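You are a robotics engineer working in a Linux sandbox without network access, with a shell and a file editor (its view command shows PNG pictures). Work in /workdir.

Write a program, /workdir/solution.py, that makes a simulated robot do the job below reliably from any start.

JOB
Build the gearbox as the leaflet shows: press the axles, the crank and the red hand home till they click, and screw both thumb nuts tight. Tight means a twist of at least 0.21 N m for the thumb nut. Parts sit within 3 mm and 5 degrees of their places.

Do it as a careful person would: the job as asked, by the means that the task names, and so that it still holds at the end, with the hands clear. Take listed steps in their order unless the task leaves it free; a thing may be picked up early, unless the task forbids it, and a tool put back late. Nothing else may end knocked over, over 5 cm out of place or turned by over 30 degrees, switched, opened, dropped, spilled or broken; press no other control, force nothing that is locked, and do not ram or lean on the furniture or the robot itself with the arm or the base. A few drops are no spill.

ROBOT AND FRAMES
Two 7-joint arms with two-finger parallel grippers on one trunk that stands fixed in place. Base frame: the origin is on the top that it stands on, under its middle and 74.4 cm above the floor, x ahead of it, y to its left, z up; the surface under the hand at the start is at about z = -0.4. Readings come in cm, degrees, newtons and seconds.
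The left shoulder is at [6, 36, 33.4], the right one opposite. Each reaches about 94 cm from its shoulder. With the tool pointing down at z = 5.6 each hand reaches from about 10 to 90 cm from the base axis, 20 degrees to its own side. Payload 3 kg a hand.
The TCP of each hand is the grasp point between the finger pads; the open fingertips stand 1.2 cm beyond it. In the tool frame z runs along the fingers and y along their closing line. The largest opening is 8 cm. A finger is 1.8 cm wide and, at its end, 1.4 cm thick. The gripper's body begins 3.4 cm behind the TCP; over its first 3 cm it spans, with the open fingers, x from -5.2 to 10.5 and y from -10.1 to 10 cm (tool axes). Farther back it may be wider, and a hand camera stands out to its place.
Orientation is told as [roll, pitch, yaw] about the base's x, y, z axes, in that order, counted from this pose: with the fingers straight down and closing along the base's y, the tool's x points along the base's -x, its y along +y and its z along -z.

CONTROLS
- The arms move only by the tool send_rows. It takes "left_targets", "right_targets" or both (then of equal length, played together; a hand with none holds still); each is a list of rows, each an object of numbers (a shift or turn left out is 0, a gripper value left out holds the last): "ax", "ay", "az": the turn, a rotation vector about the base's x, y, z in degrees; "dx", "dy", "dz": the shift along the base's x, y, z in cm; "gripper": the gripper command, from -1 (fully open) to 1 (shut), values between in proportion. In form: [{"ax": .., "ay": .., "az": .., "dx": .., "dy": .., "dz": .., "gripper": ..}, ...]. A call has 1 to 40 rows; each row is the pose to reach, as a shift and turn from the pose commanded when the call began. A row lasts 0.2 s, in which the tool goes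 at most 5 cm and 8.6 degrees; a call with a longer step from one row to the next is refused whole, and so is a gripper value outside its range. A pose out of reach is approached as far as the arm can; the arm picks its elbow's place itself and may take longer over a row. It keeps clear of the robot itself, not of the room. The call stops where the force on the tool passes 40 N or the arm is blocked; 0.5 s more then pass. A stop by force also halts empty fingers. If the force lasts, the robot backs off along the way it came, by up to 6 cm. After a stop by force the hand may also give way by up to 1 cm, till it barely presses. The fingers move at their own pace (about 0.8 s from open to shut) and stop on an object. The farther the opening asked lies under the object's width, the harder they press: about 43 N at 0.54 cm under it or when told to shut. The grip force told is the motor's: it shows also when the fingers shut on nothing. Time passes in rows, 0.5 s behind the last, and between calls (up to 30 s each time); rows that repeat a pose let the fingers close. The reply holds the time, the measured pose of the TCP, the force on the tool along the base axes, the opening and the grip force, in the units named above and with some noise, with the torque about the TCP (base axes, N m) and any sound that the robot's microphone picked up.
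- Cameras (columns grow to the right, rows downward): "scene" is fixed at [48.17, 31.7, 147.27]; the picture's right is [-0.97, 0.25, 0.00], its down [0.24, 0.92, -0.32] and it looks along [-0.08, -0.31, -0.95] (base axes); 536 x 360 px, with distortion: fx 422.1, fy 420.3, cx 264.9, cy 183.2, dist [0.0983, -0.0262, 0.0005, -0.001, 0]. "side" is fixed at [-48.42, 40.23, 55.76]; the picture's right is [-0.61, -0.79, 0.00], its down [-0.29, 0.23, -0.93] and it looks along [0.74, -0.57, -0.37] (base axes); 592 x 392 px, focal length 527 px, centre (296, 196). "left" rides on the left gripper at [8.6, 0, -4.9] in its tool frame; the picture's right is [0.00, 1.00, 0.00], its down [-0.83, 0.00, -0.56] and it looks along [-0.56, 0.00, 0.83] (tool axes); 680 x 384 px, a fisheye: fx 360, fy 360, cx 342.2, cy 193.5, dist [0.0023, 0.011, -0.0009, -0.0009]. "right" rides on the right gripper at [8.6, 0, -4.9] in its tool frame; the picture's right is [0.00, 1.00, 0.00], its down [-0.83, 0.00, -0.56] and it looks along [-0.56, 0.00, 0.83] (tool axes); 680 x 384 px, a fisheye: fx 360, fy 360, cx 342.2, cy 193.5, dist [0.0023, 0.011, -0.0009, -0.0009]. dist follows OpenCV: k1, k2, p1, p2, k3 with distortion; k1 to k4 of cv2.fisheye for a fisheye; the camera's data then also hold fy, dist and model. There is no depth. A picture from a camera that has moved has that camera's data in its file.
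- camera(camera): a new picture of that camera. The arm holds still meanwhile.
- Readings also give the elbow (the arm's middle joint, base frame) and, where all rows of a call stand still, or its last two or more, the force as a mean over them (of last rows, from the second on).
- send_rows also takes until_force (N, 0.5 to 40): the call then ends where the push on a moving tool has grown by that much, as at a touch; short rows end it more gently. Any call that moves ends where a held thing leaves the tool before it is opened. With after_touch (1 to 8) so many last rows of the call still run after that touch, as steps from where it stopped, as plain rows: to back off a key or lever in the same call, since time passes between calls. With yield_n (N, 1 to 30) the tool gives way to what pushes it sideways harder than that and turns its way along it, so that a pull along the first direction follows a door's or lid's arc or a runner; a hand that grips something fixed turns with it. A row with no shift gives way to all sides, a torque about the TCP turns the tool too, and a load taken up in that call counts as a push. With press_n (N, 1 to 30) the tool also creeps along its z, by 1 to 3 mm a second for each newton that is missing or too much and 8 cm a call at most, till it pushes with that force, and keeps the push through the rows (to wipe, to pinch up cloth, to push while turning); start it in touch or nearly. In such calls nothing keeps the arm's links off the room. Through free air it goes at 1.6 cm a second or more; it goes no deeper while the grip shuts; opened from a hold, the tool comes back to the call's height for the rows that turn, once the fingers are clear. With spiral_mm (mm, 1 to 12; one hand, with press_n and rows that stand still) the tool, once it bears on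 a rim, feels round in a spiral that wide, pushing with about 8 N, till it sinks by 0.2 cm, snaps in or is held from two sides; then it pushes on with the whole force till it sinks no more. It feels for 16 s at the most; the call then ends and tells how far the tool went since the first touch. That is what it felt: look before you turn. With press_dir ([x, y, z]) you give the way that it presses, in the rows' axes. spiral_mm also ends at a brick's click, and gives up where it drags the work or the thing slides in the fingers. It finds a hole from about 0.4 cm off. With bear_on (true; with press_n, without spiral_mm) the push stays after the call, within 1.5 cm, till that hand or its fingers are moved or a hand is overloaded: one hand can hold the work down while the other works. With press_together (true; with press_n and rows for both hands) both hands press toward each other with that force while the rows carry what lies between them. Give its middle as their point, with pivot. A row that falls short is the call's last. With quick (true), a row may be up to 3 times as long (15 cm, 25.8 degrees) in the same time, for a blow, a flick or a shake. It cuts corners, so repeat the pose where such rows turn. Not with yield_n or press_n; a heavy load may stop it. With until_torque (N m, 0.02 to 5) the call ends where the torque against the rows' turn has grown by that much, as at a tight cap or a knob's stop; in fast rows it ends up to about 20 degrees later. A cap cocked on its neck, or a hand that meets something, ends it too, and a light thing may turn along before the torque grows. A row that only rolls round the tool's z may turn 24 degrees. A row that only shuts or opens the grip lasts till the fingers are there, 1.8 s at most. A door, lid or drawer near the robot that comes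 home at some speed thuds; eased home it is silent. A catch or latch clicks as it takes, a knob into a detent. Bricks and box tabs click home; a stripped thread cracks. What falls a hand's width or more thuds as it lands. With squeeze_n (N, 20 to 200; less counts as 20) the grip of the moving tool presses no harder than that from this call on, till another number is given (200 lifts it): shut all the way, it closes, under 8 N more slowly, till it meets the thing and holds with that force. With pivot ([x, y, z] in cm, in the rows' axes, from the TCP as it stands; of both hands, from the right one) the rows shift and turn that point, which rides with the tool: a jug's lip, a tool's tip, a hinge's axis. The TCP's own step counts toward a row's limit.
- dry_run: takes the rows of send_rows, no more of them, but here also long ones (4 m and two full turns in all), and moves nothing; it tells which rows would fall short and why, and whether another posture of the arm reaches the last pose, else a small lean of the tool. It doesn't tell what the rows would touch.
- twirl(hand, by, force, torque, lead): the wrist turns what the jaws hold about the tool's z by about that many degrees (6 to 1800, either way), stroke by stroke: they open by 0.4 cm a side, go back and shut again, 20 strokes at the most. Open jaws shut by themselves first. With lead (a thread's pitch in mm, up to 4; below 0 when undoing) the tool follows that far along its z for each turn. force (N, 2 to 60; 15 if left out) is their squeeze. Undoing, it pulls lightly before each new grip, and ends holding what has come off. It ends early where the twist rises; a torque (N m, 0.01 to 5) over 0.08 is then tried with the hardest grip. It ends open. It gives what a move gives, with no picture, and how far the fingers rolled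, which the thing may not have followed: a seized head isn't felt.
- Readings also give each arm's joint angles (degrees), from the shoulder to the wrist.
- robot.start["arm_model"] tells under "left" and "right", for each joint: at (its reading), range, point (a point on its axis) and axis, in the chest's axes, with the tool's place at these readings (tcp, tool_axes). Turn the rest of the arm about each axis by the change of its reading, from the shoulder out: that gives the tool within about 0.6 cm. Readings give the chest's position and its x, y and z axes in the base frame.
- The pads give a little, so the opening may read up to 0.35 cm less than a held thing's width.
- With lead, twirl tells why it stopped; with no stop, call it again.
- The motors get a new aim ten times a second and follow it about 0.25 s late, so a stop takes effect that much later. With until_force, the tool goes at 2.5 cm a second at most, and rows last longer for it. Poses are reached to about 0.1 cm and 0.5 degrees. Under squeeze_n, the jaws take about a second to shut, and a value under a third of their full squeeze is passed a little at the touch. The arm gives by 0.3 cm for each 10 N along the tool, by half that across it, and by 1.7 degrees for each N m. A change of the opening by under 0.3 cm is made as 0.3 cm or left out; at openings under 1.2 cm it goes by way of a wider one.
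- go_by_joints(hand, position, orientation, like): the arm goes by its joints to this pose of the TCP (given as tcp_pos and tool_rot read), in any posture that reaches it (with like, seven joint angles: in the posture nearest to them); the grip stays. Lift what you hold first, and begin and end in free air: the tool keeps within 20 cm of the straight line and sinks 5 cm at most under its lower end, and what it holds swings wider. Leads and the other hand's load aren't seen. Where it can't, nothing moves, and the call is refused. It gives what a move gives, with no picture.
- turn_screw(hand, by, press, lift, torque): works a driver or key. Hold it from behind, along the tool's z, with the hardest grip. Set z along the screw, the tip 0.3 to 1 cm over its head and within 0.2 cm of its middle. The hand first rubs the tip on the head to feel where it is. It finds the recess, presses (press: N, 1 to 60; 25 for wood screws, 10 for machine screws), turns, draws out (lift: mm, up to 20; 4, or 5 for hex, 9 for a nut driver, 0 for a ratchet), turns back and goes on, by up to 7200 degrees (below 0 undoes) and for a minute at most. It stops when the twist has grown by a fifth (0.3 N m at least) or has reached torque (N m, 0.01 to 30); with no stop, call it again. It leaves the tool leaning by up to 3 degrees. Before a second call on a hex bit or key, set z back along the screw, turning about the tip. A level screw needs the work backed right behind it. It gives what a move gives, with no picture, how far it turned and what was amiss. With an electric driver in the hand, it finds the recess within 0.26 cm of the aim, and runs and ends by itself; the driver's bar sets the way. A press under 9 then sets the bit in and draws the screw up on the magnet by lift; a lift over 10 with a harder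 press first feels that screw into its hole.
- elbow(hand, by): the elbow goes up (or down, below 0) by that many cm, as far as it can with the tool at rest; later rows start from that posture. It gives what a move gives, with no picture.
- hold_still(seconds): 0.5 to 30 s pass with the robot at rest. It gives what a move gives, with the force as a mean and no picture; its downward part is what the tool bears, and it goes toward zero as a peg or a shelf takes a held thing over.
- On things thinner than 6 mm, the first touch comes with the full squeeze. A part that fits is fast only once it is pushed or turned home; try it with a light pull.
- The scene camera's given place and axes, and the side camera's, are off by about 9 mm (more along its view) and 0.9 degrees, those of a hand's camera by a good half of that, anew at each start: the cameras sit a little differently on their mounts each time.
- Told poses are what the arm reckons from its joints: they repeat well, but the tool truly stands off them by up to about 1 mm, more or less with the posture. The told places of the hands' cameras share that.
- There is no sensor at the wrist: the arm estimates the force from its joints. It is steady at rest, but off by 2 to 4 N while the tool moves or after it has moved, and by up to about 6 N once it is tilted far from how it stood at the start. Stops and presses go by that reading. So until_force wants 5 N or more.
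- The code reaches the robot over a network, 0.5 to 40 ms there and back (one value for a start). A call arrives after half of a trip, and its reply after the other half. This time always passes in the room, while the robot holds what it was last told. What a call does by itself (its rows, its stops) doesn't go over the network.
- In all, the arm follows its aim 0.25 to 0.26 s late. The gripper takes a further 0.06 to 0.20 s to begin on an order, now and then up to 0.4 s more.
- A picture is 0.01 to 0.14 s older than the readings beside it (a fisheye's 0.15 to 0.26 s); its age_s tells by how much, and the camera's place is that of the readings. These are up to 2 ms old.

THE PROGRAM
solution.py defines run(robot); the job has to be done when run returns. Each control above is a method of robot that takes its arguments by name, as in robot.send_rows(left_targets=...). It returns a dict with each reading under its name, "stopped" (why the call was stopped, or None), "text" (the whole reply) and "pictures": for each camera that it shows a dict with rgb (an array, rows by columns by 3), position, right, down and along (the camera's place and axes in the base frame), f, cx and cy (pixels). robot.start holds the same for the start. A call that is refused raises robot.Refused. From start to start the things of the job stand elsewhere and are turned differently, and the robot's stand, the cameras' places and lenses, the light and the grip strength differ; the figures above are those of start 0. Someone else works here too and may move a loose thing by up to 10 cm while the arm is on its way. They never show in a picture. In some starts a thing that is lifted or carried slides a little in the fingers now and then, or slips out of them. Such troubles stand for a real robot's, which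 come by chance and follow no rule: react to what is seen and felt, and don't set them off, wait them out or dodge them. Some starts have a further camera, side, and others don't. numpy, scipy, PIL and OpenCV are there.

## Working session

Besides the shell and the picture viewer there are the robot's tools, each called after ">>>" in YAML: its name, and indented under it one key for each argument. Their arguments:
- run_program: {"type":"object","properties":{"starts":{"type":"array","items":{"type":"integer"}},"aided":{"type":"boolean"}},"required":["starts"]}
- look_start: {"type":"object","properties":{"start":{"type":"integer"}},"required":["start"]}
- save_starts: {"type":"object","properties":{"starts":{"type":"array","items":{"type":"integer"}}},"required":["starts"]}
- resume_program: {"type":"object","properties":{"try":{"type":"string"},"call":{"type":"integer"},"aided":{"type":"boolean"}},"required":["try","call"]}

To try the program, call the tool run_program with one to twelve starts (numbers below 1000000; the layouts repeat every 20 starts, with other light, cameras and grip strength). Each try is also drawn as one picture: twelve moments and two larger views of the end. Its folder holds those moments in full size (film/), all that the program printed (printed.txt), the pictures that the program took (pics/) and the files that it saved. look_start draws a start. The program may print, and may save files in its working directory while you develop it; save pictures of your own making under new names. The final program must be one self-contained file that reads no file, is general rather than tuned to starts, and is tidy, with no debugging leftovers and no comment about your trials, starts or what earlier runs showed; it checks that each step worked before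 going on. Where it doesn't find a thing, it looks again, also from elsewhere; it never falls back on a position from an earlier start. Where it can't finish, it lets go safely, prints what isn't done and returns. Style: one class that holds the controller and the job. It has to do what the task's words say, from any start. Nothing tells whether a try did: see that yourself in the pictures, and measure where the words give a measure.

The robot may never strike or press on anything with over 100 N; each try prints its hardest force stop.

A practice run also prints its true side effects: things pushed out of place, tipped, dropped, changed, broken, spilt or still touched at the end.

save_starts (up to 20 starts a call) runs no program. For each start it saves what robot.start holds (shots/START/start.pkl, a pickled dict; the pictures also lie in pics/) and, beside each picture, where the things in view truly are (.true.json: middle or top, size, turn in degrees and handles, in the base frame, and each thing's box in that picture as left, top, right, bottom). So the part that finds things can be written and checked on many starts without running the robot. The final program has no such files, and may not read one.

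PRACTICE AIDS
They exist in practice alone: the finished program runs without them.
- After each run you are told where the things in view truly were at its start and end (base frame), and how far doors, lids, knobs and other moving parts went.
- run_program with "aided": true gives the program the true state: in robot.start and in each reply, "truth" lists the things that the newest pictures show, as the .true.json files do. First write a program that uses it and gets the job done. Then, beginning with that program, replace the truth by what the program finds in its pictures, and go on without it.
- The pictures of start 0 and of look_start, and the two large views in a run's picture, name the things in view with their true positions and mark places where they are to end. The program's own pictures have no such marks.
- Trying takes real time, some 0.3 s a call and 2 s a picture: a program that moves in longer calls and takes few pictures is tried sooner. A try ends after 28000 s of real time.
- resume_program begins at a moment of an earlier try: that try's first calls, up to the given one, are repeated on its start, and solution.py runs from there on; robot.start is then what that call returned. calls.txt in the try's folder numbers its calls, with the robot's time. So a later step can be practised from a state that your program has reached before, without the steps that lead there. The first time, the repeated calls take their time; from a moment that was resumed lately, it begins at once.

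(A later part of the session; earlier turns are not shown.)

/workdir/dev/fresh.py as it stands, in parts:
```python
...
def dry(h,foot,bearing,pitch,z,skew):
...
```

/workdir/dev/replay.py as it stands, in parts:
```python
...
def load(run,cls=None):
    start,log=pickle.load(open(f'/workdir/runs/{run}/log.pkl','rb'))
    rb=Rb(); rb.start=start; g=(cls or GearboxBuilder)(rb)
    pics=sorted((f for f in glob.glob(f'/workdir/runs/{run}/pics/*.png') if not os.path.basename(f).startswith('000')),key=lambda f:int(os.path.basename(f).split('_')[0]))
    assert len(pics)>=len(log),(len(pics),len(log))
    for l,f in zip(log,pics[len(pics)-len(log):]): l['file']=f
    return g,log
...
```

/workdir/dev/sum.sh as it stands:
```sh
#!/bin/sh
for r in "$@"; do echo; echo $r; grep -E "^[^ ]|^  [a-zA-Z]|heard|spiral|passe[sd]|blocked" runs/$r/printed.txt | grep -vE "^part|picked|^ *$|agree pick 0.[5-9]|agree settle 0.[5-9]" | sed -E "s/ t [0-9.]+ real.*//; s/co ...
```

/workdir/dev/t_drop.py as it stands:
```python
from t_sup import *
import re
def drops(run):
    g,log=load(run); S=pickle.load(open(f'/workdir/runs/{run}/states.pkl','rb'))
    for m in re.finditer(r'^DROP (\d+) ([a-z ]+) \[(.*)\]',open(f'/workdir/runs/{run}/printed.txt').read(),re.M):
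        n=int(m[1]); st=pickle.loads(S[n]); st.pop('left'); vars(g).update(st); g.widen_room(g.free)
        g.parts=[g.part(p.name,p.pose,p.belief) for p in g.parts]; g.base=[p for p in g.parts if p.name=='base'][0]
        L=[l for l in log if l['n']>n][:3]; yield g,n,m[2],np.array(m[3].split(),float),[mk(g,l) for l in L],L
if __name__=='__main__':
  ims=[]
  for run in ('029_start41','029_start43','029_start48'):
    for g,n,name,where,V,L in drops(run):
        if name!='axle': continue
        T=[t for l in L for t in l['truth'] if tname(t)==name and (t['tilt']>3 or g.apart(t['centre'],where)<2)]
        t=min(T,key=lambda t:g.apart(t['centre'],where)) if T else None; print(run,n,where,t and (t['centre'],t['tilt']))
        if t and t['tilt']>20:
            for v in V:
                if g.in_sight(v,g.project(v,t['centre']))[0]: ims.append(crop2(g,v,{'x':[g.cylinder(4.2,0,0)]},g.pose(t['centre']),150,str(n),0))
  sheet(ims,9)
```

```bash
cd /workdir && cat src/20_see.py src/22_fit.py src/24_find.py
```

```text
    # ================================================================== pictures
    def view(self, hand, picture, tool, opening):
        """A picture with its camera's told pose, and its colours measured against the table's wood."""
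        rgb = picture["rgb"]
        told = np.eye(4)
        told[:3] = np.transpose([picture[key] for key in ("right", "down", "along", "position")])
        lens = np.array([[picture["f"], 0, picture["cx"]], [0, picture["fy"], picture["cy"]], [0, 0, 1]])
        view = SimpleNamespace(hand=hand, tool=tool, told=told, lens=lens, dist=np.array(picture["dist"], float),
                               rgb=rgb, masks={},
                               border=np.pad(np.zeros(np.subtract(rgb.shape[:2], 8), np.uint8), 4, constant_values=1))
        view.hidden = view.border.copy()
        for side in (1, -1):
            finger = self.apply(tool, (self.FINGER + (0, opening / 2, 0)) * (1, side, 1))
            cv2.fillConvexPoly(view.hidden, cv2.convexHull(self.project(view, finger).astype(np.int32)), 1)
        logs = np.log(cv2.GaussianBlur(rgb.astype(np.float32), (0, 0), 0.8) + 4)
        tint = np.dstack([logs[..., :2] - logs[..., 1:], logs.mean(2)])
        view.tint = (tint - self.wood_tint(view, tint)).astype(np.float32)
        return view

    def wood_tint(self, view, tint):
        """How the table looks in a picture: at first its commonest warm colour just ahead of the robot."""
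        pixels = np.argwhere(view.hidden[::4, ::4] == 0) * 4
        samples, known = tint[tuple(pixels.T)], self.tints[view.hand]
        if known:
            wood, radii = np.median(known, 0), (0.08, 0.06)
        else:
            wood, radii = np.array([0.21, 0.39, 4.4]), (0.2, 0.14, 0.1, 0.06)
            distance = np.linalg.norm(self.cast(view, pixels[:, ::-1], self.table) - (30, 0, 0), axis=1)
            samples = samples[distance < np.quantile(distance, 0.2)]
        for radius in radii:
            near = np.linalg.norm(samples[:, :2] - wood[:2], axis=1) < radius
            if near.sum() > 100:
                wood = np.median(samples[near], 0)
        known.append(wood)
        return wood

    def mask(self, view, colour):
        """The pixels of a colour. Steel is a narrow band, of grey or of more light, as it may lie on the grey base."""
        if colour not in view.masks:
            rows = np.array(self.COLOURS[colour], np.float32)
            mask = (rows[:, :3] @ view.tint.reshape(-1, 3).T + rows[:, 3:] > 0).all(0).reshape(view.tint.shape[:2])
            if colour == "steel":
                layers = cv2.medianBlur(np.dstack([mask, view.tint[..., 2], mask]), 5)
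                narrow = cv2.morphologyEx(layers, cv2.MORPH_TOPHAT, np.ones((35, 35))).max(2) > 0.16
                mask &= cv2.morphologyEx(narrow.astype(np.uint8), cv2.MORPH_CLOSE, np.ones((5, 5))) > 0
            view.masks[colour] = mask.astype(np.uint8)
        return view.masks[colour]

    def camera(self, view):
        """Where the camera truly was: its told pose, corrected by how it sits on its mount."""
        return view.told @ self.seating[view.hand]

    def project(self, view, points, camera=None):
        camera = self.camera(view) if camera is None else camera
        local = (np.reshape(points, (-1, 3)) - camera[:3, 3]) @ camera[:3, :3]
        off_axis = np.hypot(local[:, 0], local[:, 1]) + 1e-9
        angle = np.minimum(np.arctan2(off_axis, local[:, 2]), 1.6)
        bent = angle * np.polyval(np.r_[view.dist[::-1], 1], angle ** 2)
        return local[:, :2] * (bent / off_axis)[:, None] * view.lens.diagonal()[:2] + view.lens[:2, 2]

    def rays(self, view, pixels):
        flat = cv2.fisheye.undistortPoints(np.reshape(pixels, (-1, 1, 2)).astype(float), view.lens, view.dist)
        rays = np.c_[flat[:, 0], np.ones(len(flat))] @ self.camera(view)[:3, :3].T
        return rays / np.linalg.norm(rays, axis=1)[:, None]

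    def cast(self, view, pixels, height):
        """Where the pixels' rays meet a level plane."""
        eye, rays = self.camera(view)[:3, 3], self.rays(view, pixels)
        return eye + rays * (height - eye[2]) / np.minimum(rays[:, 2:], -1e-3)

    @staticmethod
    def sample(image, pixels):
        """Values of an image at a grid of pixels."""
        return cv2.remap(image, pixels.astype(np.float32), None, cv2.INTER_LINEAR, borderMode=cv2.BORDER_REPLICATE)

    # ================================================================== outlines
    @staticmethod
    def cylinder(radius, low, high, x=0.0, corners=32):
        turn = np.linspace(0, 2 * np.pi, corners, endpoint=False)
        return np.array([(x + radius * np.cos(a), radius * np.sin(a), z) for z in {low, high} for a in turn])

    @staticmethod
    def box(xs, ys, zs):
        return np.array(list(product(xs, ys, zs)), float)

    @staticmethod
    def solids(shape, but="any"):
        return [solid for colour, solids in shape.items() for solid in solids if colour not in (but, "any")]

    @staticmethod
    def contour(solid, eye):
        """The corners round a convex solid's silhouette, and the directions in which an eye sees them."""
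        sight = (solid - eye) / np.linalg.norm(solid - eye, axis=1)[:, None]
        axis = sight.mean(0)
        across = np.cross(axis, (0.6, 0.8, 0.3))
        flat = sight @ np.transpose([across, np.cross(axis, across)]) / np.maximum(sight @ axis, 0.02)[:, None]
        order = cv2.convexHull((400 * flat).astype(np.float32), returnPoints=False)[:, 0]
        order = np.r_[order, order[0]]
        return solid[order], sight[order]

    def outline(self, view, solids, camera, covers=()):
        """Points on the joint outline of convex solids that no higher cover hides, their pixels and outward normals."""
        eye = camera[:3, 3]
        rings = [self.contour(solid, eye) for solid in (*solids, *covers)]
        cones = [np.cross(sight[:-1], sight[1:]).T for _, sight in rings]
        tops = [np.inf] * len(solids) + [cover[:, 2].max() - 0.1 for cover in covers]
        points, ahead = [], []
        for (corners, sight), own in zip(rings[:len(solids)], cones):
            run = np.r_[0, np.linalg.norm(np.diff(sight, axis=0), axis=1).cumsum()] * view.lens[0, 0]
            stops = np.arange(0.5, run[-1] - 0.2, max(1.5, run[-1] / 240))
            here, onward = (np.transpose([np.interp(at, run, column) for column in corners.T])
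                            for at in (stops, stops + 0.2))
            free = np.ones(len(here), bool)
            for cone, top in zip(cones, tops):
                if cone is not own:
                    free &= (((here - eye) @ cone).min(1) < 1e-9) | (here[:, 2] > top)
            points.append(here[free])
            ahead.append(onward[free])
        points = np.vstack(points)
        pixels = self.project(view, points, camera)
        along = self.project(view, np.vstack(ahead), camera) - pixels
        return points, pixels, along[:, ::-1] * (1, -1) / (np.linalg.norm(along, axis=1)[:, None] + 1e-12)

    def in_sight(self, view, pixels):
        height, width = view.hidden.shape
        column, row = np.clip(pixels, 0, (width - 1, height - 1)).astype(int).T
        return view.hidden[row, column] == 0

    def edges(self, view, shape, camera, reach):
        """Looks across a shape's outline, so many pixels each way, for the edge of its colour.

        Returns rows of point (3), normal (2), pixel of the edge (2), its offset and its strength.
        """
        found = [np.zeros((0, 9))]
        steps = np.arange(-reach - 3, reach + 3.1, 0.5)
        for colour in (colour for colour in shape if colour != "cover"):
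            points, pixels, normals = self.outline(view, shape[colour], camera, self.solids(shape, colour))
            seen = self.in_sight(view, pixels)
            if not seen.any():
                continue
            points, pixels, normals = points[seen], pixels[seen], normals[seen]
            lines = pixels[:, None] + steps[:, None] * normals[:, None]
            member = self.sample(self.mask(view, colour), lines).cumsum(1, dtype=float) / 6
            inner, outer = member[:, 6:-6] - member[:, :-12], member[:, 12:] - member[:, 6:-6]
            profile = self.sample(view.rgb, lines).astype(float)
            slope = np.linalg.norm(profile[:, 4:] - profile[:, :-4], axis=2)[:, 4:-4]
            contrast = slope / (np.linalg.norm(profile, axis=2).mean(1, keepdims=True) + 30)
            strength = inner - outer + inner * np.minimum(contrast / 0.2, 1)
            middle = steps[6:-6]
            best = (strength - 0.4 * np.abs(middle) / reach).argmax(1)
            weight = (slope ** 2 + 1) * np.maximum(1 - ((middle - middle[best, None]) / 2.5) ** 2, 0)
            offset = weight @ middle / weight.sum(1)
            found.append(np.c_[points, normals, pixels + offset[:, None] * normals, offset,
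                               strength[np.arange(len(best)), best]])
        return np.vstack(found)

    def adjust(self, views, shapes, cameras, spread, reaches):
        """Finds the values for which cameras(values), each in its shape's frame, see the outlines in place."""
        spread = np.array(spread, float)
        values, nudges = np.zeros(len(spread)), np.diag(spread)[spread > 0]
        for reach in reaches:
            matches = [self.edges(*each, reach) for each in zip(views, shapes, cameras(values))]
            matches = [rows[rows[:, 8] > 0.5] for rows in matches]

            def misses(trial):
                return np.concatenate([((self.project(view, rows[:, :3], camera) - rows[:, 5:7]) * rows[:, 3:5]).sum(1)
                                       for view, camera, rows in zip(views, cameras(trial), matches)])

            miss = misses(values)
            slopes = np.array([(misses(values + nudge / 1000) - miss) * 1000 for nudge in nudges])
            step, so_far = np.zeros(len(nudges)), values[spread > 0] / spread[spread > 0]
            for scale in np.array([1, 0.5, 0.25, 0.25]) * reach:
                weighted = slopes * 0.1 / (1 + ((miss + step @ slopes) / scale) ** 2)
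                step = -np.linalg.solve(weighted @ slopes.T + np.eye(len(step)), weighted @ miss + so_far)
            values = values + step @ nudges
        return values

    @staticmethod
    def nudged(pose, by):
        """A pose shifted by the first three values and turned about its own origin by the last three."""
        moved = pose.copy()
        moved[:3, :3] = cv2.Rodrigues(np.radians(by[3:6]))[0] @ pose[:3, :3]
        moved[:3, 3] += by[:3]
        return moved

    def fit(self, views, shape, pose, spread, reaches=(9, 5, 3)):
        """Moves a shape, by about the given spreads (three shifts, three turns), onto its outline in the views."""
        cameras = np.array([self.camera(view) for view in views])
        return self.nudged(pose, self.adjust(
            views, [shape] * len(views), lambda by: np.linalg.inv(self.nudged(pose, by)) @ cameras, spread, reaches))

    # ================================================================== finding things
    def shape(self, kind, pose):
        """What shows of a thing: the arms' foot plates hide what stands low in them, and polished sides mirror the table.

        The base shows with all that is built on it; parts without a plain outline only count as a cover.
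        """
        low = kind.mirror
        if any((np.abs(pose[:3, 3] - shoulder + (3, 0, 0))[:2] < (13, 10)).all() for shoulder in self.shoulder.values()):
            low = np.clip(self.FOOT_PLATE - pose[2, 3], low, kind.height)
        low = (-99, -99, low if pose[2, 2] > 0.9 else 0)
        shape = {colour: [np.maximum(solid, low) for solid in solids] for colour, solids in kind.shape.items()}
        if kind.colour == "brass" and any(self.on_pin(pose, step) for step in self.steps):
            shape["cover"] = [self.cylinder(0.5, kind.top, kind.top + 5)]
        for part in (part for part in self.parts if part.seat is not None and kind is self.kinds["base"]):
            colour = part.kind.colour if part.name in ("sleeve", "bridge", "ring", "nut") else "cover"
            shape[colour] = shape.get(colour, []) + [self.apply(part.seat, solid) for solid in self.solids(part.kind.shape)]
        return shape

    def agreement(self, view, shape, pose):
        """How well a silhouette covers a patch of its colours, from 0 to 1, or None if little of it is in sight."""
        corners = self.apply(pose, np.vstack(self.solids(shape, "cover") + shape.get("any", [])))
        middle = (corners.min(0) + corners.max(0)) / 2
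        if self.in_sight(view, self.project(view, middle + np.clip(corners - middle, -4, 4))).mean() < 0.6:
            return None
        pixels, camera = self.project(view, corners), np.linalg.inv(pose) @ self.camera(view)
        rim = int(2 + 0.15 * min(*cv2.minAreaRect(pixels.astype(np.float32))[1], 80))
        left, top = np.maximum(pixels.min(0) - rim, 0).astype(int)
        window = np.s_[top:int(pixels[:, 1].max()) + rim, left:int(pixels[:, 0].max()) + rim]
        seen = view.hidden[window] == 0
        areas = {colour: np.zeros(seen.shape, np.uint8) for colour in shape if colour != "any"}
        for colour, area in areas.items():
            for solid in shape[colour]:
                ring = self.outline(view, [solid], camera)[1]
                cv2.fillPoly(area, [((ring - (left, top)) * 16).astype(np.int32)], 1, shift=4)
        layers = sum(areas.values())
        areas.pop("cover", None)
        beyond = cv2.distanceTransform((layers == 0).astype(np.uint8), cv2.DIST_L2, 3)
        shares = []
        for colour, area in areas.items():
            mask = (self.mask(view, colour)[window] > 0) & seen
            inside = (cv2.erode(area, None) > 0) & seen & (mask | (layers == 1))
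            spill = mask[(beyond > 0) & (beyond < rim)].sum() * (not shares)
            if inside.any():
                shares.append(mask[inside].sum() / (inside.sum() + 2 * spill + 1))
        if "any" in shape:
            rows = self.edges(view, {"any": shape["any"], "cover": self.solids(shape)}, camera, 3)
            shares += [np.sum(np.clip(rows[:, 8], 0, 1) * (np.abs(rows[:, 7]) < 2)) / (len(rows) + 1)][:len(rows)]
        return float(np.mean(shares + shares[:1])) if shares else None

    def belief(self, views, kind, pose):
        """How well the better views agree with a thing in a pose; one view alone leaves it in doubt."""
        shares = [self.agreement(view, self.shape(kind, pose), pose) for view in views]
        shares = sorted(share for share in shares if share is not None)
        best = shares[len(shares) // 4:]
        return sum(best) / max(len(best), 1.5)

    def blobs(self, view, kind, rest, support):
        """Place and long direction of each patch that could be a thing resting so on the table or on a block."""
        labels, stats, centres = cv2.connectedComponentsWithStats(self.mask(view, kind.colour) & ~view.hidden)[1:]
        height = (support[0, -1] if len(support) else self.table) + self.apply(rest, kind.middle)[2]
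        places = self.cast(view, np.nan_to_num(centres), height)
        distance = np.linalg.norm(places - self.camera(view)[:3, 3], axis=1)
        size = stats[:, 4] * (distance / view.lens[0, 0]) ** 2 / kind.area
        likely = (stats[:, 4] > 20) & (size > 0.25) & (size < 3.5) & (distance < 70) & self.on_table(places)
        if len(support):
            likely &= self.block_gaps(places * (1, 1, 0), support) < 1.5
        for index in np.flatnonzero(likely[1:]) + 1:
            spots = self.cast(view, cv2.findNonZero((labels == index).astype(np.uint8)), height)
            long_way = np.linalg.svd(spots - spots.mean(0), full_matrices=False)[2][0]
            run = (spots - places[index]) @ long_way
            unseen = (kind.length - np.ptp(run)) / 2
            for slide in (unseen, -unseen) if unseen > 1 else (0,):
                place = places[index] + long_way * ((run.min() + run.max()) / 2 + slide)
                yield distance[index] + 5 * abs(slide), view, place, self.heading(long_way)

    def nearest_views(self, views, place, count):
        seeing = [view for view in views if self.in_sight(view, self.project(view, place))[0]]
        return sorted(seeing, key=lambda view: np.linalg.norm(view.told[:3, 3] - place))[:count]

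    def refit(self, views, kind, pose, reaches, rise=0.0, lean=0.0):
        """A thing's pose fitted to some views; it may also rise and lean by about so much."""
        turn = 20 * (kind.turns > 1 or abs(pose[2, 2]) < 0.999)
        return self.fit(views, self.shape(kind, pose), pose, (1.5, 1.5, rise, lean, lean, turn), reaches)

    def candidates(self, views, name, fallen):
        """Every place where the pictures may show a thing of one kind, with its best pose there."""
        kind, found, blocks = self.kinds[name], [], self.blocks()
        supports = [blocks[:0]] + [block[None] for block in blocks if fallen and block[3:5].min() + block[5] > 1.3]
        for support, rest in product(supports, kind.rests + kind.falls * fallen):
            tried = []
            blobs = (blob for view in views for blob in self.blobs(view, kind, rest, support))
            for _, view, place, long_way in sorted(blobs, key=lambda blob: blob[0]):
                if (sum(self.apart(place, other) < 1.5 for other in tried) > 1 or self.claimed(place, kind, self.parts)
                        or self.claimed(place, kind, [part for part in found if part.belief > 0.88])):
                    continue
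                tried.append(place)
                trials, turns = [], kind.turns if abs(rest[2, 2]) > 0.99 else 8
                for turn in range(turns):
                    pose = self.pose(yaw=long_way + turn * 360 / turns) @ rest
                    pose = self.shifted(pose, place - self.apply(pose, kind.middle))
                    pose = self.refit([view], kind, pose, (14, 7, 4) if kind.area > 5 else (6, 3))
                    trials.append((self.agreement(view, self.shape(kind, pose), pose) or 0, pose))
                near = self.nearest_views(views, place, 6)
                for share, pose in sorted(trials, key=lambda trial: -trial[0])[:1 + turns // 4]:
                    floor = self.apply(pose, kind.corners)[:, 2].min()
                    for reaches, rise, lean in (((9, 6, 4), 0.05, 0), ((20, 14, 9, 6, 4), 1, 20))[:(share > 0.35) * (1 + fallen)]:
                        pose = self.refit(near, kind, pose, reaches, rise, lean)
                        sunk = max(floor - 0.2 - self.apply(pose, kind.corners)[:, 2].min(), 0) * fallen
                        found.append(self.part(name, pose, self.belief(near, kind, pose) - lean / 330 - min(sunk, 0.3)))
        return found

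    def part(self, name, pose, belief):
        return SimpleNamespace(name=name, kind=self.kinds[name], pose=pose, belief=belief, found=pose, seat=None, stuck=False)

    def claimed(self, place, kind, parts):
        """Whether one of some parts accounts for a kind's colour at a place."""
        return any(part.kind.colour == kind.colour and self.apart(place, self.middle(part)) < max(part.kind.width / 2, 1.4)
                   for part in parts)

    def middle(self, part):
        return self.apply(self.place_of(part), part.kind.middle)

    # ================================================================== the table
    def chart(self, view):
        """Enters the bare wood that a picture shows into the map of the table."""
        bare = cv2.erode(self.mask(view, "wood"), np.ones((5, 5)))
        pixels = np.argwhere(bare[::3, ::3])[:, ::-1] * 3
        if len(pixels):
            pixels = pixels[self.rays(view, pixels)[:, 2] < -0.45]
        if len(pixels):
            places = self.cast(view, pixels, self.table)
            self.wood[self.cells(places)] = 1
            self.widen_room(places[:, :2])

    def cells(self, places):
        index = np.clip(np.rint(places[..., :2]).astype(int) + self.MAP, 0, 2 * self.MAP - 1)
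        return index[..., 0], index[..., 1]

    def outline_unknown(self):
        """Maps the distance from the wide stretches where no wood was seen; the leaflet stands in one of them."""
        grid = np.dstack(np.mgrid[-self.MAP:self.MAP, -self.MAP:self.MAP])
        covered = (grid @ self.walls[:, :2].T + self.walls[:, 2]).max(-1) < -2
        covered &= cv2.morphologyEx(self.wood, cv2.MORPH_CLOSE, np.ones((3, 3))) == 0
        covered &= (grid[..., 0] > 22) | (np.abs(grid[..., 1]) > 56)
        wide = cv2.distanceTransform(covered.astype(np.uint8), cv2.DIST_L2, 5) > 8
        covered &= cv2.distanceTransform((~wide).astype(np.uint8), cv2.DIST_L2, 5) < 12
        self.margin = (cv2.distanceTransform((~covered).astype(np.uint8), cv2.DIST_L2, 5).clip(0, 99)
                       - cv2.distanceTransform(covered.astype(np.uint8), cv2.DIST_L2, 5))

    def on_table(self, places):
        inside = (places[:, :2] @ self.walls[:, :2].T + self.walls[:, 2]).max(1) < -2
        return inside & (self.margin[self.cells(places)] > 0)
```

```bash
cd /workdir && : > dev/fresh.py; cat > /tmp/d.py <<'E'
import pickle,re,numpy as np
R=pickle.load(open('/workdir/runs/040_start3/dry.pkl','rb'))
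print(R[0][8][:700]); print(np.mean([r[9] for r in R]))
T={}
for h,foot,b,p,z,s,op,rs,t,_ in R:
    m=re.findall(r'row (\d+): ([^;]*); short by ([\d.]+)',t)
    if not m: v='  -  '
    else:
        k=int(m[0][0]); v=f'{rs[k-3]+float(m[0][2]):.1f}' if k>2 else f'r{k}  '
        v+=' ' if 'body' in m[0][1] else '?'
    T.setdefault((h[0],p,z,s),[]).append(v)
for k,v in T.items(): print(f'{str(k):22}',*v)
E
python3 /tmp/d.py
```

```text
right hand would fall short: row 26, 27, 28, 29, 30, 31, 32, 33, 34, 35, 36, 37, 38, 39, 40 (row 26: the arm would meet the robot's body; short by 0.3 cm and 0.0 degrees; no clear posture reaches the last pose from here)
0.4400094548861186
('r', -35, 1.5, 0)     12.1  12.2  r2    12.1  12.2  r2   
('r', -35, 3, 0)       12.1  12.2  r2    12.1  12.2  r2   
('r', -35, 5, 0)       12.1  12.2  r2    12.1  12.2  r2   
('r', -35, 8, 0)       12.1  12.2  11.9  12.1  12.2  11.9 
('r', -20, 1, 0)       13.8  13.8  r2    13.8  13.8  r2   
('r', -20, 1, 25)      14.1  14.2  r2    14.1  14.2  r2   
('r', -20, 6, 0)       13.8  13.8  13.6  13.8  13.8  13.6 
('r', -20, 6, 25)      14.2? 14.2  r2    14.2? 14.2  r2   
('r', 0, 1, 0)         15.6  15.7  15.5  15.6  15.7  15.5 
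('l', 63, 2, 0)        10.4  10.5  r1    10.4  10.5  r1   
('l', 63, 3, 0)        11.8  11.8  r1    11.2  11.1  r1   
('l', 63, 4, 0)        11.9  12.0  r1    11.3  11.2  r1   
('l', 63, 6, 0)        11.9  11.9  r1    11.3  11.2  r1   
('l', 50, 1, 0)        12.8  12.9  r1    12.8  12.9  r1   
('l', 50, 1, 25)       13.1  13.2  r1    13.1  13.2  r1   
('l', 50, 5, 0)        11.9  12.0  r1    11.6  11.7  r1   
('l', 50, 5, 25)       12.7  12.9  r1    12.9  13.3  r1   
('l', 35, 1, 0)        15.4  15.5  r1    15.4  15.5  r1   
```

```bash
cd /workdir && grep -B19 -m1 "feel.*-0.361" runs/039_start41/printed.txt | cut -c1-175 | sed 's/  */ /g'; echo; grep -B21 -m1 "feel.*-0.721" runs/039_start18/printed.txt | cut -c1-175| sed 's/  */ /g'; echo;  grep -B9 -m1 "feel.*0.22" runs/039_start18/printed.txt | cut -c1-175| sed 's/  */ /g'
```

```text
 #213 l send {'until_force': 7} [28.31 35.46 7.46] [ 0.3 -41.2 175.8] F [ 2.1 2.7 -1.9] Tz 0.52 op 0.67 35.7 the force on the tool changed by as much as was asked 
 #214 l send [28.19 35.46 7.73] [ 0.3 -40.7 176.2] F [ 2.8 0. -3.6] Tz 0.21 op 0.67 35.0 
 #215 l send {'until_force': 7} [28.23 35.46 7.61] [ 0.3 -40.9 176.1] F [ 0.3 2.5 -1.1] Tz 0.38 op 0.67 34.3 the force on the tool changed by as much as was asked 
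 #216 l send [28.14 35.57 7.63] [ 0.3 -41. 176.1] F [ 0.1 2.7 -0.3] Tz 0.33 op 1.77 0.0 
 #217 l send [28.17 35.46 11.38] [ 0.3 -40.8 176.1] F [-1.2 1.9 -0.1] Tz -0.02 op 1.77 0.1 
 #218 l send [28.17 35.47 11.36] [ 0.3 -41. 176.1] F [-1.3 1.9 -0.2] Tz -0.02 op 0.0 27.2 
 #219 l go_b [27.81 35.55 14.1 ] [ -0.2 -32.1 176.1] F [-0.7 2.1 1.1] Tz 0.19 op 0.0 27.0 
 #221 look ([27.7, 35.5, 4.9], 130.0, 2, [1.1, 8.7])
 #221 support 0.86
 #222 l send {'until_force': 7} [27.84 35.53 10.59] [ 0.2 -32. 175.9] F [-1.2 1.7 0.3] Tz 0.49 op 0.0 26.8 
 #223 l send {'until_force': 7} [27.91 35.54 9.67] [ 0.2 -32. 175.9] F [-0.6 3.1 0.9] Tz 0.22 op 0.0 27.1 the force on the tool changed by as much as was asked 
 #224 l send [27.68 35.46 9.93] [ 0.2 -32. 175.9] F [-0.4 1.8 0. ] Tz 0.09 op 0.0 27.1 
 #225 l send {'until_force': 7} [27.79 35.46 9.68] [ 0.2 -32. 175.9] F [0. 1.7 1.4] Tz 0.23 op 0.0 27.0 the force on the tool changed by as much as was asked 
 #226 l send [27.77 35.45 9.61] [ -0.7 -32. 176.2] F [0.3 2.2 5.8] Tz 0.21 op 0.0 27.0 
 #227 l send [27.88 35.49 9.38] [ -0.7 -32. 176.3] F [-0.2 0.9 9.3] Tz 0.21 op 0.0 27.4 
 #228 l send [28.01 35.47 9.29] [ -0.7 -32.1 176.3] F [ 1. 0.9 18.6] Tz 0.2 op 0.0 26.7 
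 #229 l send [28. 35.46 9.29] [ -0.8 -32. 176.3] F [ 3.6 1.5 29.2] Tz 0.2 op 0.0 27.0 
 #230 l send [28. 35.46 9.28] [ -0.9 -32. 176.4] F [ 6.2 1.4 31.6] Tz 0.19 op 0.0 27.1 
 #231 l send [27.69 35.41 14.18] [ -0.7 -31.9 176.3] F [-0.5 2. -2.6] Tz 0.07 op 0.0 27.5 
 feel -2.725 8.25 -> -0.361

 #511 r send {'until_force': 7} [ 29.46 -18.36 7.85] [-0.1 78.8 -8.9] F [-2.9 -4.2 -0.5] Tz -0.61 op 0.66 32.9 the force on the tool changed by as much as was asked 
 #512 r send [ 29.44 -18.38 8.36] [-0.3 78.8 -9.1] F [-2.3 -4.2 -0.7] Tz -0.57 op 0.66 33.0 
 #513 r send [ 29.44 -18.7 8.34] [ -2.9 78.9 -11.7] F [-1. -2.7 0.1] Tz -0.37 op 0.66 33.0 
 #514 r send {'until_force': 7} [ 29.5 -18.68 7.82] [ -2.7 78.8 -11.5] F [-1.2 -4.8 1.5] Tz -0.52 op 0.66 33.1 the force on the tool changed by as much as was asked 
 #515 r send [ 29.41 -18.73 8.05] [-0.1 78.8 -8.9] F [-2.3 -5.5 -0.1] Tz -0.66 op 0.66 32.9 
 #516 r send {'until_force': 7} [ 29.46 -18.71 7.83] [-0.1 78.8 -8.9] F [-1.3 -4.9 0.9] Tz -0.64 op 0.66 33.4 the force on the tool changed by as much as was asked 
 #517 r send [ 29.41 -18.71 8.34] [-0.2 78.8 -9. ] F [-1.3 -4.8 -1.2] Tz -0.65 op 0.66 32.8 
 #518 r send [ 29.85 -18.57 8.31] [ 0.2 79.3 -8.6] F [-3.7 -5.3 0. ] Tz -0.82 op 0.66 32.6 
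 #519 r send {'until_force': 7} [ 29.84 -18.57 7.41] [ 0.2 79.3 -8.6] F [-1.9 -4.9 2.8] Tz -0.45 op 0.66 33.0 
 #520 r send {'until_force': 7} [ 29.88 -18.6 7.05] [-0.2 79.5 -8.9] F [-2.2 -5.5 7.6] Tz -0.31 op 0.66 33.0 
 #521 r send [ 29.88 -18.59 7.05] [-0.3 79.5 -9. ] F [-1.8 -4.6 0.3] Tz -0.33 op 1.75 0.1 
 #522 r send [ 29.81 -18.61 10.79] [-0.7 78.9 -9.4] F [-1.7 -5.3 -0.7] Tz -0.56 op 1.75 0.0 
 #523 r send [ 29.82 -18.6 10.77] [-0.6 79. -9.3] F [-1.6 -5.2 -0.6] Tz -0.56 op 0.0 26.0 
 #524 r go_b [ 28.34 -18.5 14.01] [-0.1 19.7 32.8] F [-2.7 -3.3 -1.9] Tz -0.15 op 0.0 25.8 
 #526 look ([28.7, -18.5, 4.9], 171.0, 2, [1.2, 8.7])
 #526 support 0.87
 #527 r send {'until_force': 7} [ 28.26 -18.53 10.52] [ 0. 19.9 32.8] F [-2.8 -1.3 -0.1] Tz -0.02 op 0.0 25.3 
 #528 r send {'until_force': 7} [ 28.34 -18.48 10.13] [ 0. 19.8 32.8] F [-2.5 0.2 0.5] Tz 0.01 op 0.0 26.2 the force on the tool changed by as much as was asked 
 #529 r send [ 28.29 -18.67 10.32] [ 0. 19.8 32.8] F [-3.7 -1. -2.1] Tz -0.03 op 0.0 25.7 
 #530 r send {'until_force': 7} [ 28.28 -18.69 8.82] [ 0. 19.9 32.8] F [-1.6 -2.6 -0.1] Tz -0.09 op 0.0 26.2 
 #531 r send [ 28.22 -18.72 14.01] [ 0. 20.4 32.8] F [-1.8 -3. -1.1] Tz -0.08 op 0.0 26.0 
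 feel 8.175 8.25 -> -0.721

 #178 r go_b [28.04 -7.53 13.85] [ 0.1 -0.1 122.8] F [-1.1 -2.3 -0.7] Tz -0.12 op 0.0 25.3 
 #180 look ([28.1, -7.6, 4.8], -160.0, 1, [1.0, 8.6])
 #180 support 0.83
 #181 r send {'until_force': 7} [28.07 -7.54 10.32] [ 0.2 -0.1 122.8] F [-1.9 -1.7 -1.4] Tz -0.05 op 0.0 25.2 
 #182 r send {'until_force': 7} [28.12 -7.45 9.65] [ -0.1 -0.2 122.8] F [-3.7 -2.4 -0.5] Tz 0.04 op 0.0 25.1 the force on the tool changed by as much as was asked 
 #183 r send [28.01 -7.59 9.89] [ 0.3 0.2 122.8] F [-2.9 -1.7 -0.4] Tz -0.05 op 0.0 26.0 
 #184 r send {'until_force': 7} [28.02 -7.54 9.6 ] [ 0.3 0.2 122.7] F [-4. -1. -1.9] Tz -0.04 op 0.0 25.6 the force on the tool changed by as much as was asked {'hear
 #185 r send [28.12 -7.48 9.56] [ -0.3 -0.2 122.8] F [-2.7 -0.8 4.6] Tz 0.06 op 0.0 25.8 
 #186 r send [28. -7.65 13.83] [ -0.2 -0.2 122.8] F [-2.5 -0.8 -2.6] Tz 0.0 op 0.0 25.5 
 feel -2.725 8.25 -> 0.22
```

```bash
cd /workdir && grep -m2 TOUCH runs/038_start3/printed.txt | cut -c55-; cat dev/replay.py dev/t_drop2.py dev/t_sup.py | cut -c1-220; sh dev/sum.sh 039_start10 039_start24 039_start21 039_start35| grep -E "Setback|passed|^039" | cut -c1-700
```

```text
2.1] stopped in row 4 (left hand): the force on the tool changed by as much as was asked; the commanded pose now lies on the row's line, as far along as the tool got
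1.4] stopped in row 4 (left hand): the force on the tool changed by as much as was asked; the commanded pose now lies on the row's line, as far along as the tool got
from off import *
import os,json
from PIL import Image
def load(run,cls=None):
    start,log=pickle.load(open(f'/workdir/runs/{run}/log.pkl','rb'))
    rb=Rb(); rb.start=start; g=(cls or GearboxBuilder)(rb)
    pics=sorted((f for f in glob.glob(f'/workdir/runs/{run}/pics/*.png') if not os.path.basename(f).startswith('000')),key=lambda f:int(os.path.basename(f).split('_')[0]))
    assert len(pics)>=len(log),(len(pics),len(log))
    for l,f in zip(log,pics[len(pics)-len(log):]): l['file']=f
    return g,log
def mk(g,l):
    p=dict(l['pic']); p['rgb']=np.array(Image.open(l['file']).convert('RGB'))
    return g.view(l['hand'],p,l['tool'],l['opening'])
def state(run,n=None):
    g,log=load(run); S=pickle.load(open(f'/workdir/runs/{run}/states.pkl','rb')); n=n or min(S)
    st=pickle.loads(S[n]); k=st.pop('left'); vars(g).update(st); g.steps=g.steps[-k:]
    for p in g.parts: p.kind=g.kinds[p.name]
    g.state=dict(g.state); g.widen_room(g.free)
    for h in g.HANDS: g.state[h+'_joint angles']=g.rest_posture(h)
    return g,log
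SURV=sorted(os.path.basename(d) for d in glob.glob('/workdir/runs/02[78]_start*'))
TN={'gearbox base':'base','short brass collar':'short collar','medium brass collar':'medium collar','tall brass collar':'tall collar','input pinion':'pinion','output gear':'green gear','pillar sleeve':'sleeve','wooden br
def tname(t): return TN.get(t['name']) or ('white gear' if t['size'][2]>4 else 'blue gear')
def truth(log): return [(tname(t),np.array(t['centre']),t) for t in {(t['name'],round(t['centre'][0]),round(t['centre'][1])):t for l in log for t in l['truth'] or []}.values()]
def report(g,T):
    out=[]
    for name,c,t in T:
        d=min([g.apart(p.pose[:3,3],c) for p in g.parts if p.name==name]+[99])
        if d>.45: out.append(f'{name}@{c[:2].round()} {d:.1f}')
    out+=[f'lack {n}' for n in ('nut','crank','red hand','holder') if g.lacking(n)]
    return out,[f'{p.name} {p.belief:.2f}' for p in g.parts if p.belief<.5 and p.name!='axle']
def layout(run):
    g,log=state(run)
    g.parts=[r for r in pickle.load(open('/workdir/data/id.pkl','rb')) if r[0]==run][0][1]
    g.parts=[g.part(p.name,p.pose,p.belief) for p in g.parts]
    g.base=[p for p in g.parts if p.name=='base'][0]
    g.steps=[SimpleNamespace(name=n,x=x,entry=e,home=h,how=w) for n,x,e,h,w in g.STEPS]
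    return g
from t_drop import *
from multiprocessing import Pool
def one(run):
    out=[]; ims=[]
    for g,n,name,where,V,L in drops(run):
        t=time.time(); C=sorted(g.candidates(V,name,True),key=lambda p:-p.belief)
        C=[c for c in C if g.apart(g.middle(c),where)<14]
        if not C: out.append(f'{n} {name} none'); ims.append(crop(g,V[0],{'x':[g.cylinder(7,0,0)]},g.pose(where),130,None,0,f'{n} NO {name}')); continue
        c=C[0]; D=[d.belief for d in C if g.apart(g.middle(d),g.middle(c))>2]
        out.append(f'{n} {name} {c.belief:.2f}/{max(D+[0]):.2f} up {c.pose[2,2]:.2f} z {g.apply(c.pose,c.kind.corners)[:,2].min()-g.table:.1f} {time.time()-t:.0f}s')
        v=g.nearest_views(V,g.middle(c),1)[0]; ims.append(crop(g,v,c.kind.shape,c.pose,130,None,10,f'{n} {c.belief:.2f}'))
    return run+' '+'; '.join(out),ims
R=Pool(2).map(one,('029_start41','029_start43','029_start48','029_start57'))
for r in R: print(r[0])
sheet([i for r in R for i in r[1]],10,'/workdir/v/b.png')
from replay import *
def restore(g,l):
    g.seating=l['seating']; g.table=l['table']; g.parts=[]
    for n,p,s in l['parts']: q=g.part(n,p,1); q.seat=s; g.parts.append(q)
    g.base=([q for q in g.parts if q.name=='base']+[None])[0]
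def begin(run):
    g,log=load(run); S=pickle.load(open(f'/workdir/runs/{run}/states.pkl','rb')); st=pickle.loads(S[min(S)]); vars(g).update(st); return g,log
if __name__=='__main__':
  g,log=begin(sys.argv[1])
  for l in log:
    if l['by'].startswith('sight_base') and l['n']<int(sys.argv[2]):
        restore(g,l); v=mk(g,l); B=g.base.pose; sh=g.shape(g.base.kind,B); t=time.time()
        if l['held'] is not None: sh['cover']=sh.get('cover',[])+[g.apply(np.linalg.inv(B)@l['tool']@l['held'],s) for s in g.solids(g.kinds[l['cur']].shape)]
        sp=(0.3,0.3,0.1,0,0,0.7); P0=g.fit([v],g.base.kind.shape,B,sp,(6,3,2)); P=g.fit([v],sh,B,sp,(6,3,2)); t=time.time()-t
        def tr(d):
            Q=P@g.pose(d); return g.support(v,sh,g.fit([v],sh,Q,sp,(6,3,2)))
        print(l['n'],l['cur'],l['held'] is not None,g.difference(P,P0)[[0,1,5]].round(2),round(g.support(v,sh,P),2),np.round([tr(d) for d in ((1,0,0),(-2,0,0),(5.45,0,0),(0,1,0),(0,-3,0))],2),f'{t:.1f}s')
039_start10
 #88 l send {until_force: 7} [31.3 8.5 2.4] [0.1 0. 130.] F [0.9 1.8 1.4] Tz 0.1 op 0.0 0.0 the force on the tool passed its limit at 40 N (the readings are from ; f 0.051;table -0.72; pick bridge left [41.5 9.7 -0.7] tilt 0 w 3.2 ; put down bridge [22. -12. -0.7] 1.0;
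STEP 11 # 414 green gear 8.175; pick green gear right [40.4 -36.8 -0.7] tilt 0 w 1.8 ; f 0.88;Setback: the green gear sits 9 mm high.; pick green gear right [32.6 0.4 5.3] tilt 0 w 1.8 ; f -0.01;
STEP 16 # 630 nut -14.48; pick nut right [11.6 20.7 -0.7] tilt -20 w 3.0 ;Setback: the nut slipped.; located nut [11.6 20.7 2.3] -> [8.1 17.4 -0.9] up 1.0 belief 0.04; pick nut left [10.8 -12.0 -0.7] tilt 20 w 3.0 ; f 0.779; free turn 64; free turn 56; f 0.019;
039_start24
 #88 l send {until_force: 7} [29.7 16.9 2.5] [0. -0.2 151.9] F [0.7 1.5 -1.7] Tz 0.0 op 0.0 0.0 the force on the tool passed its limit at 40 N (the readings are from ; f -0.006;table -0.7;
STEP 9 # 355 white gear -2.725; pick white gear right [22.3 -8.2 -0.7] tilt 0 w 2.1 ; f 0.65;Setback: the white gear sits 6 mm high.; pick white gear right [29.0 14.3 2.9] tilt 0 w 2.1 ; f 0.04;
039_start21
STEP 1 # 140 axle -2.725; pick axle right [27.4 25.8 -0.2] tilt -20 w 0.8 ;Setback: the axle did not go on.; put down axle [27.4 25.8 -0.2] 1.0; located holder [26.1 31.6 -0.8] -> [26.0 31.6 -0.8] up 1.0 belief 0.6; located axle [27.4 25.8 -0.2] -> [23.6 30.4 2.4] up 0.0 belief 0.16; located base [28.6 2.7 -0.7] -> [28.7 2.7 -0.7] up 1.0 belief 0.99; pick axle right [25.6 33.6 -0.2] tilt -32 w 0.8 ; #305 snap}; f 0.06;
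STEP 7 # 438 tall collar 8.175; pick tall collar right [16.5 -26.3 -0.8] tilt 41 w 1.8 ;Setback: the tall collar slipped.; located tall collar [15.2 -14.6 12.7] -> [25.9 -6.1 1.0] up 1.0 belief 0.08; pick tall collar left [25.9 -6.1 1.0] tilt 20 w 1.8 ;
STEP 18 # 1029 crank -8.175; pick crank right [11.0 26.1 0.3] tilt -20 w 5.1 ;Setback: the fingers missed the crank.; located crank [10.8 26.2 0.3] -> [10.9 26.1 0.3] up 0.0 belief 0.9; pick crank right [10.9 26.1 0.3] tilt -20 w 5.1 ;Setback: the fingers missed the crank.; located crank [10.9 26.2 0.3] -> [10.9 26.2 0.3] up 0.0 belief 0.88; pick crank right [10.9 26.2 0.3] tilt -20 w 5.1 ;Setback: the fingers missed the crank.; located crank [10.9 26.2 0.3] -> [11. 26.2 0.3] up 0.0 belief 0.9; pick crank right [11. 26.2 0.3] tilt -20 w 5.1 ;Setback: the fingers missed the crank.; located crank [10.9 26.2 0.3] -> [10.9 26.1 0.3] up 0.0 belief 0.89; pick crank right [10.9 26.1 0.3] tilt -20 w
039_start35
STEP 5 # 251 short collar -2.725; pick short collar right [1.5 -19.6 -0.8] tilt 41 w 1.8 ;Setback: the arm did not get there.; pick short collar right [1.5 -19.6 -0.8] tilt 41 w 1.8 ;
```

```bash
cd /workdir && ls runs/039_start21 | head -20; grep -ho "stopped[^\"]*" runs/039_start*/calls.txt | sed -E 's/[0-9.]+/N/g; s/left|right//' | cut -c1-330 | sort | uniq -c | sort -rn | head; cat dev/lg.sh; sh dev/lg.sh 039_start21 141 166 | cut -c1-130; sh dev/lg.sh 039_start10 425 447 | cut -c1-130
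```

```text
calls.txt
film
film.png
log.pkl
pics
printed.txt
solution.py
states.pkl
#!/bin/sh
# lg.sh RUN FROM TO
awk -v a=$2 -v b=$3 '/^    #/{n=substr($1,2)+0} n>=a&&n<=b' /workdir/runs/$1/printed.txt | sed "s/  */ /g; s/\[ /[/g; s/ \]/]/g; s/{.until_force.: /u/; s/the force on the tool changed[^{]*/PUSH/; s/the torque grew[^{]*/TORQUE/; s/'//g; s/ send / /" | cut -c1-150
 #141 r [29.22 10.84 13.14] [0. 0. 55.8] F [-1.1 -0.2 1.2] Tz 0.03 op 2.59 0.0 
 #142 r go_b [30.14 12.76 17.83] [0. 0.1 55.] F [-0.9 -0.6 -0.3] Tz -0.05 op 2.59 0.1 
 #143 r go_b [28.44 24.77 12.92] [0.2 -19.9 133.] F [-0.5 -1.1 0.6] Tz -0.08 op 2.59 0.1 
 #145 look ([27.3, 25.9, 3.5], -167.0, 0, [-0.2, 7.3])
 agree pick 0.67
 #146 r [27.35 25.81 9.11] [0.2 -19.9 132.9] F [0.6 -2.4 1.2] Tz -0.06 op 2.59 0.1 
 #147 r u10} [27.38 25.76 6.1] [0.2 -19.9 132.9] F [1.1 -0.5 2.3] Tz 0.21 op 2.59 0.0 
 #148 r {squeeze_n: 200} [27.38 25.76 6.1] [0.2 -19.9 132.9] F [1.2 -0.4 2.2] Tz 0.2 op 0.78 41.1 
 #149 r [27.4 25.78 9.08] [0.2 -19.9 132.9] F [1.4 -1.4 -0.8] Tz -0.25 op 0.67 41.0 
 #150 r [28.25 24.75 12.92] [0. -19.9 132.9] F [2. -1. -0.2] Tz -0.1 op 0.67 41.5 
 picked: op 0.78 held [2.02 -0. 6.02]
 #151 r go_b [39.6 17.38 13.16] [-2.4 -8.2 116.9] F [-1. -1.9 -0.2] Tz 0.07 op 0.67 41.2 
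 #152 r go_b [49.86 8.02 15.99] [-8.8 0. 98.8] F [-1. -1.8 1.3] Tz -0.07 op 0.67 40.8 
 #153 r go_b [28.86 5.43 10.59] [0.2 -19.7 56.3] F [1.6 -1.1 -0.6] Tz 0.13 op 0.67 40.9 
 #155 look ([29.0, 5.6, 6.4], 108.0, 1, [2.6, 10.2])
 #155 support 0.94
 #156 r [28.86 5.35 8.82] [0.2 -19.7 56.3] F [-1.3 -2.7 1.] Tz 0.0 op 0.67 40.8 
 #157 r u7} [28.85 5.46 8.37] [0.1 -19.7 56.4] F [-1. -0.8 1.2] Tz -0.02 op 0.67 41.6 PUSH
 #158 r [28.75 5.29 8.55] [0.4 -20.1 55.8] F [0.4 -0.8 -2.9] Tz 0.17 op 0.67 41.1 
 #159 r u7} [28.81 5.35 8.41] [0.4 -20. 55.8] F [0.6 -2.5 1.2] Tz -0.04 op 0.67 40.9 PUSH
 #160 r [28.81 5.3 8.96] [0.5 -20.1 55.8] F [0. -2.3 0.2] Tz 0.03 op 0.67 41.0 
 #161 r [28.91 5.4 9.02] [0.5 -20.1 55.8] F [-0.9 -2.5 -0.1] Tz 0.17 op 0.67 41.2 
 #162 r u7} [28.91 5.43 8.41] [0.5 -20.1 55.8] F [0.2 -1.3 1.3] Tz 0.06 op 0.67 41.2 PUSH
 #163 r [28.94 5.56 8.72] [-0.3 -19.9 56.] F [1.5 -1.9 -0.5] Tz 0.03 op 0.67 41.2 
 #164 r u7} [28.94 5.6 8.42] [-0.3 -19.9 56.] F [0.6 -2.5 1.1] Tz 0.12 op 0.67 41.0 PUSH
 #165 r [28.93 5.54 8.94] [-0.3 -19.9 56.] F [0.3 -1.2 0.5] Tz 0.21 op 0.67 40.8 
 #166 r [28.66 5.16 9.05] [0.2 -19.7 56.4] F [-0.3 -0.6 0.6] Tz 0.05 op 0.67 41.0 
 #425 r [40.24 -36.84 5.76] [0.1 0.1 -25.1] F [-0.5 -0.1 -0.1] Tz 0.21 op 1.75 32.2 
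 #426 r [40.24 -36.83 9.75] [0. 0.1 -25.1] F [-0.6 -0.4 -1.3] Tz 0.08 op 1.75 32.2 
 picked: op 1.75 held [0.03 0. 3.44]
 #427 r go_b [44.45 -19.97 12.91] [-1.6 -2.2 2.4] F [-0.2 0.6 -0.3] Tz 0.22 op 1.75 32.1 
 #428 r go_b [39.65 -1.12 16.83] [-5.6 -5.5 29.4] F [0.8 0.8 -1.1] Tz 0.15 op 1.75 31.9 
 #429 r go_b [32.71 0.42 13.8] [0. 0.3 55.] F [0.3 0.4 -0.6] Tz 0.29 op 1.75 32.0 
 #431 look ([32.8, 0.5, 13.0], 68.0, 0, [10.3, 15.6])
 #431 support 0.91
 #432 r [32.6 0.51 11.98] [0. 0.2 54.9] F [-0.1 0. -1.] Tz 0.26 op 1.75 31.5 
 #433 r u7} [32.63 0.49 10.17] [0. 0.2 54.9] F [-0.1 -0.1 -0.3] Tz 0.51 op 1.75 31.9 
 #434 r u7} [32.68 0.52 8.97] [0.3 0. 55.] F [0.3 -1. -0.3] Tz 0.37 op 1.75 32.1 PUSH
 #435 r [32.6 0.5 9.28] [-0.1 0.4 55.] F [0.6 0. -1.4] Tz 0.12 op 1.75 32.1 
 #436 r u7} [32.62 0.54 8.96] [0. 0.3 55.] F [0.3 0.2 0.2] Tz 0.32 op 1.75 31.6 PUSH
 #437 r [32.56 0.53 9.71] [-0.1 0.3 55.] F [0.6 0.6 -0.3] Tz 0.2 op 1.75 32.4 
 #438 r [32.51 0.51 9.71] [-0.4 0.2 61.7] F [0.7 -0.4 -0.7] Tz 0.09 op 1.75 32.1 
 #439 r u7} [32.57 0.53 8.96] [-0.2 -0.1 61.7] F [0.7 0.2 0.5] Tz 0.53 op 1.75 31.5 PUSH
 #440 r [32.56 0.47 9.17] [-0.3 0. 61.7] F [0.9 0.4 -1.4] Tz 0.09 op 1.75 32.4 
 #441 r u7} [32.58 0.5 8.94] [-0.2 -0.1 61.7] F [0.7 0.1 -0.2] Tz 0.4 op 1.75 32.4 PUSH
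 #442 r [32.55 0.45 9.64] [-0.3 0. 61.7] F [0.9 1.1 -1.9] Tz 0.05 op 1.75 32.1 
 #443 r [32.65 0.45 9.6] [0.1 0.3 48.4] F [0.5 1.1 -1.5] Tz 0.14 op 1.75 32.0 
 #444 r u7} [32.66 0.46 8.94] [0.2 0.2 48.3] F [-0.1 0.8 0.] Tz 0.5 op 1.75 31.8 PUSH
 #445 r [32.52 0.53 9.17] [0.1 0.3 47.8] F [-0.5 1.1 -1.] Tz 0.12 op 1.75 32.3 
 #446 r u7} [32.61 0.53 8.95] [0.2 0.3 47.8] F [-0.4 1.1 0.7] Tz 0.27 op 1.75 32.0 PUSH
 #447 r [32.6 0.48 9.68] [0.1 0.3 47.8] F [0.3 0.6 -0.7] Tz 0.2 op 1.75 32.4 
```

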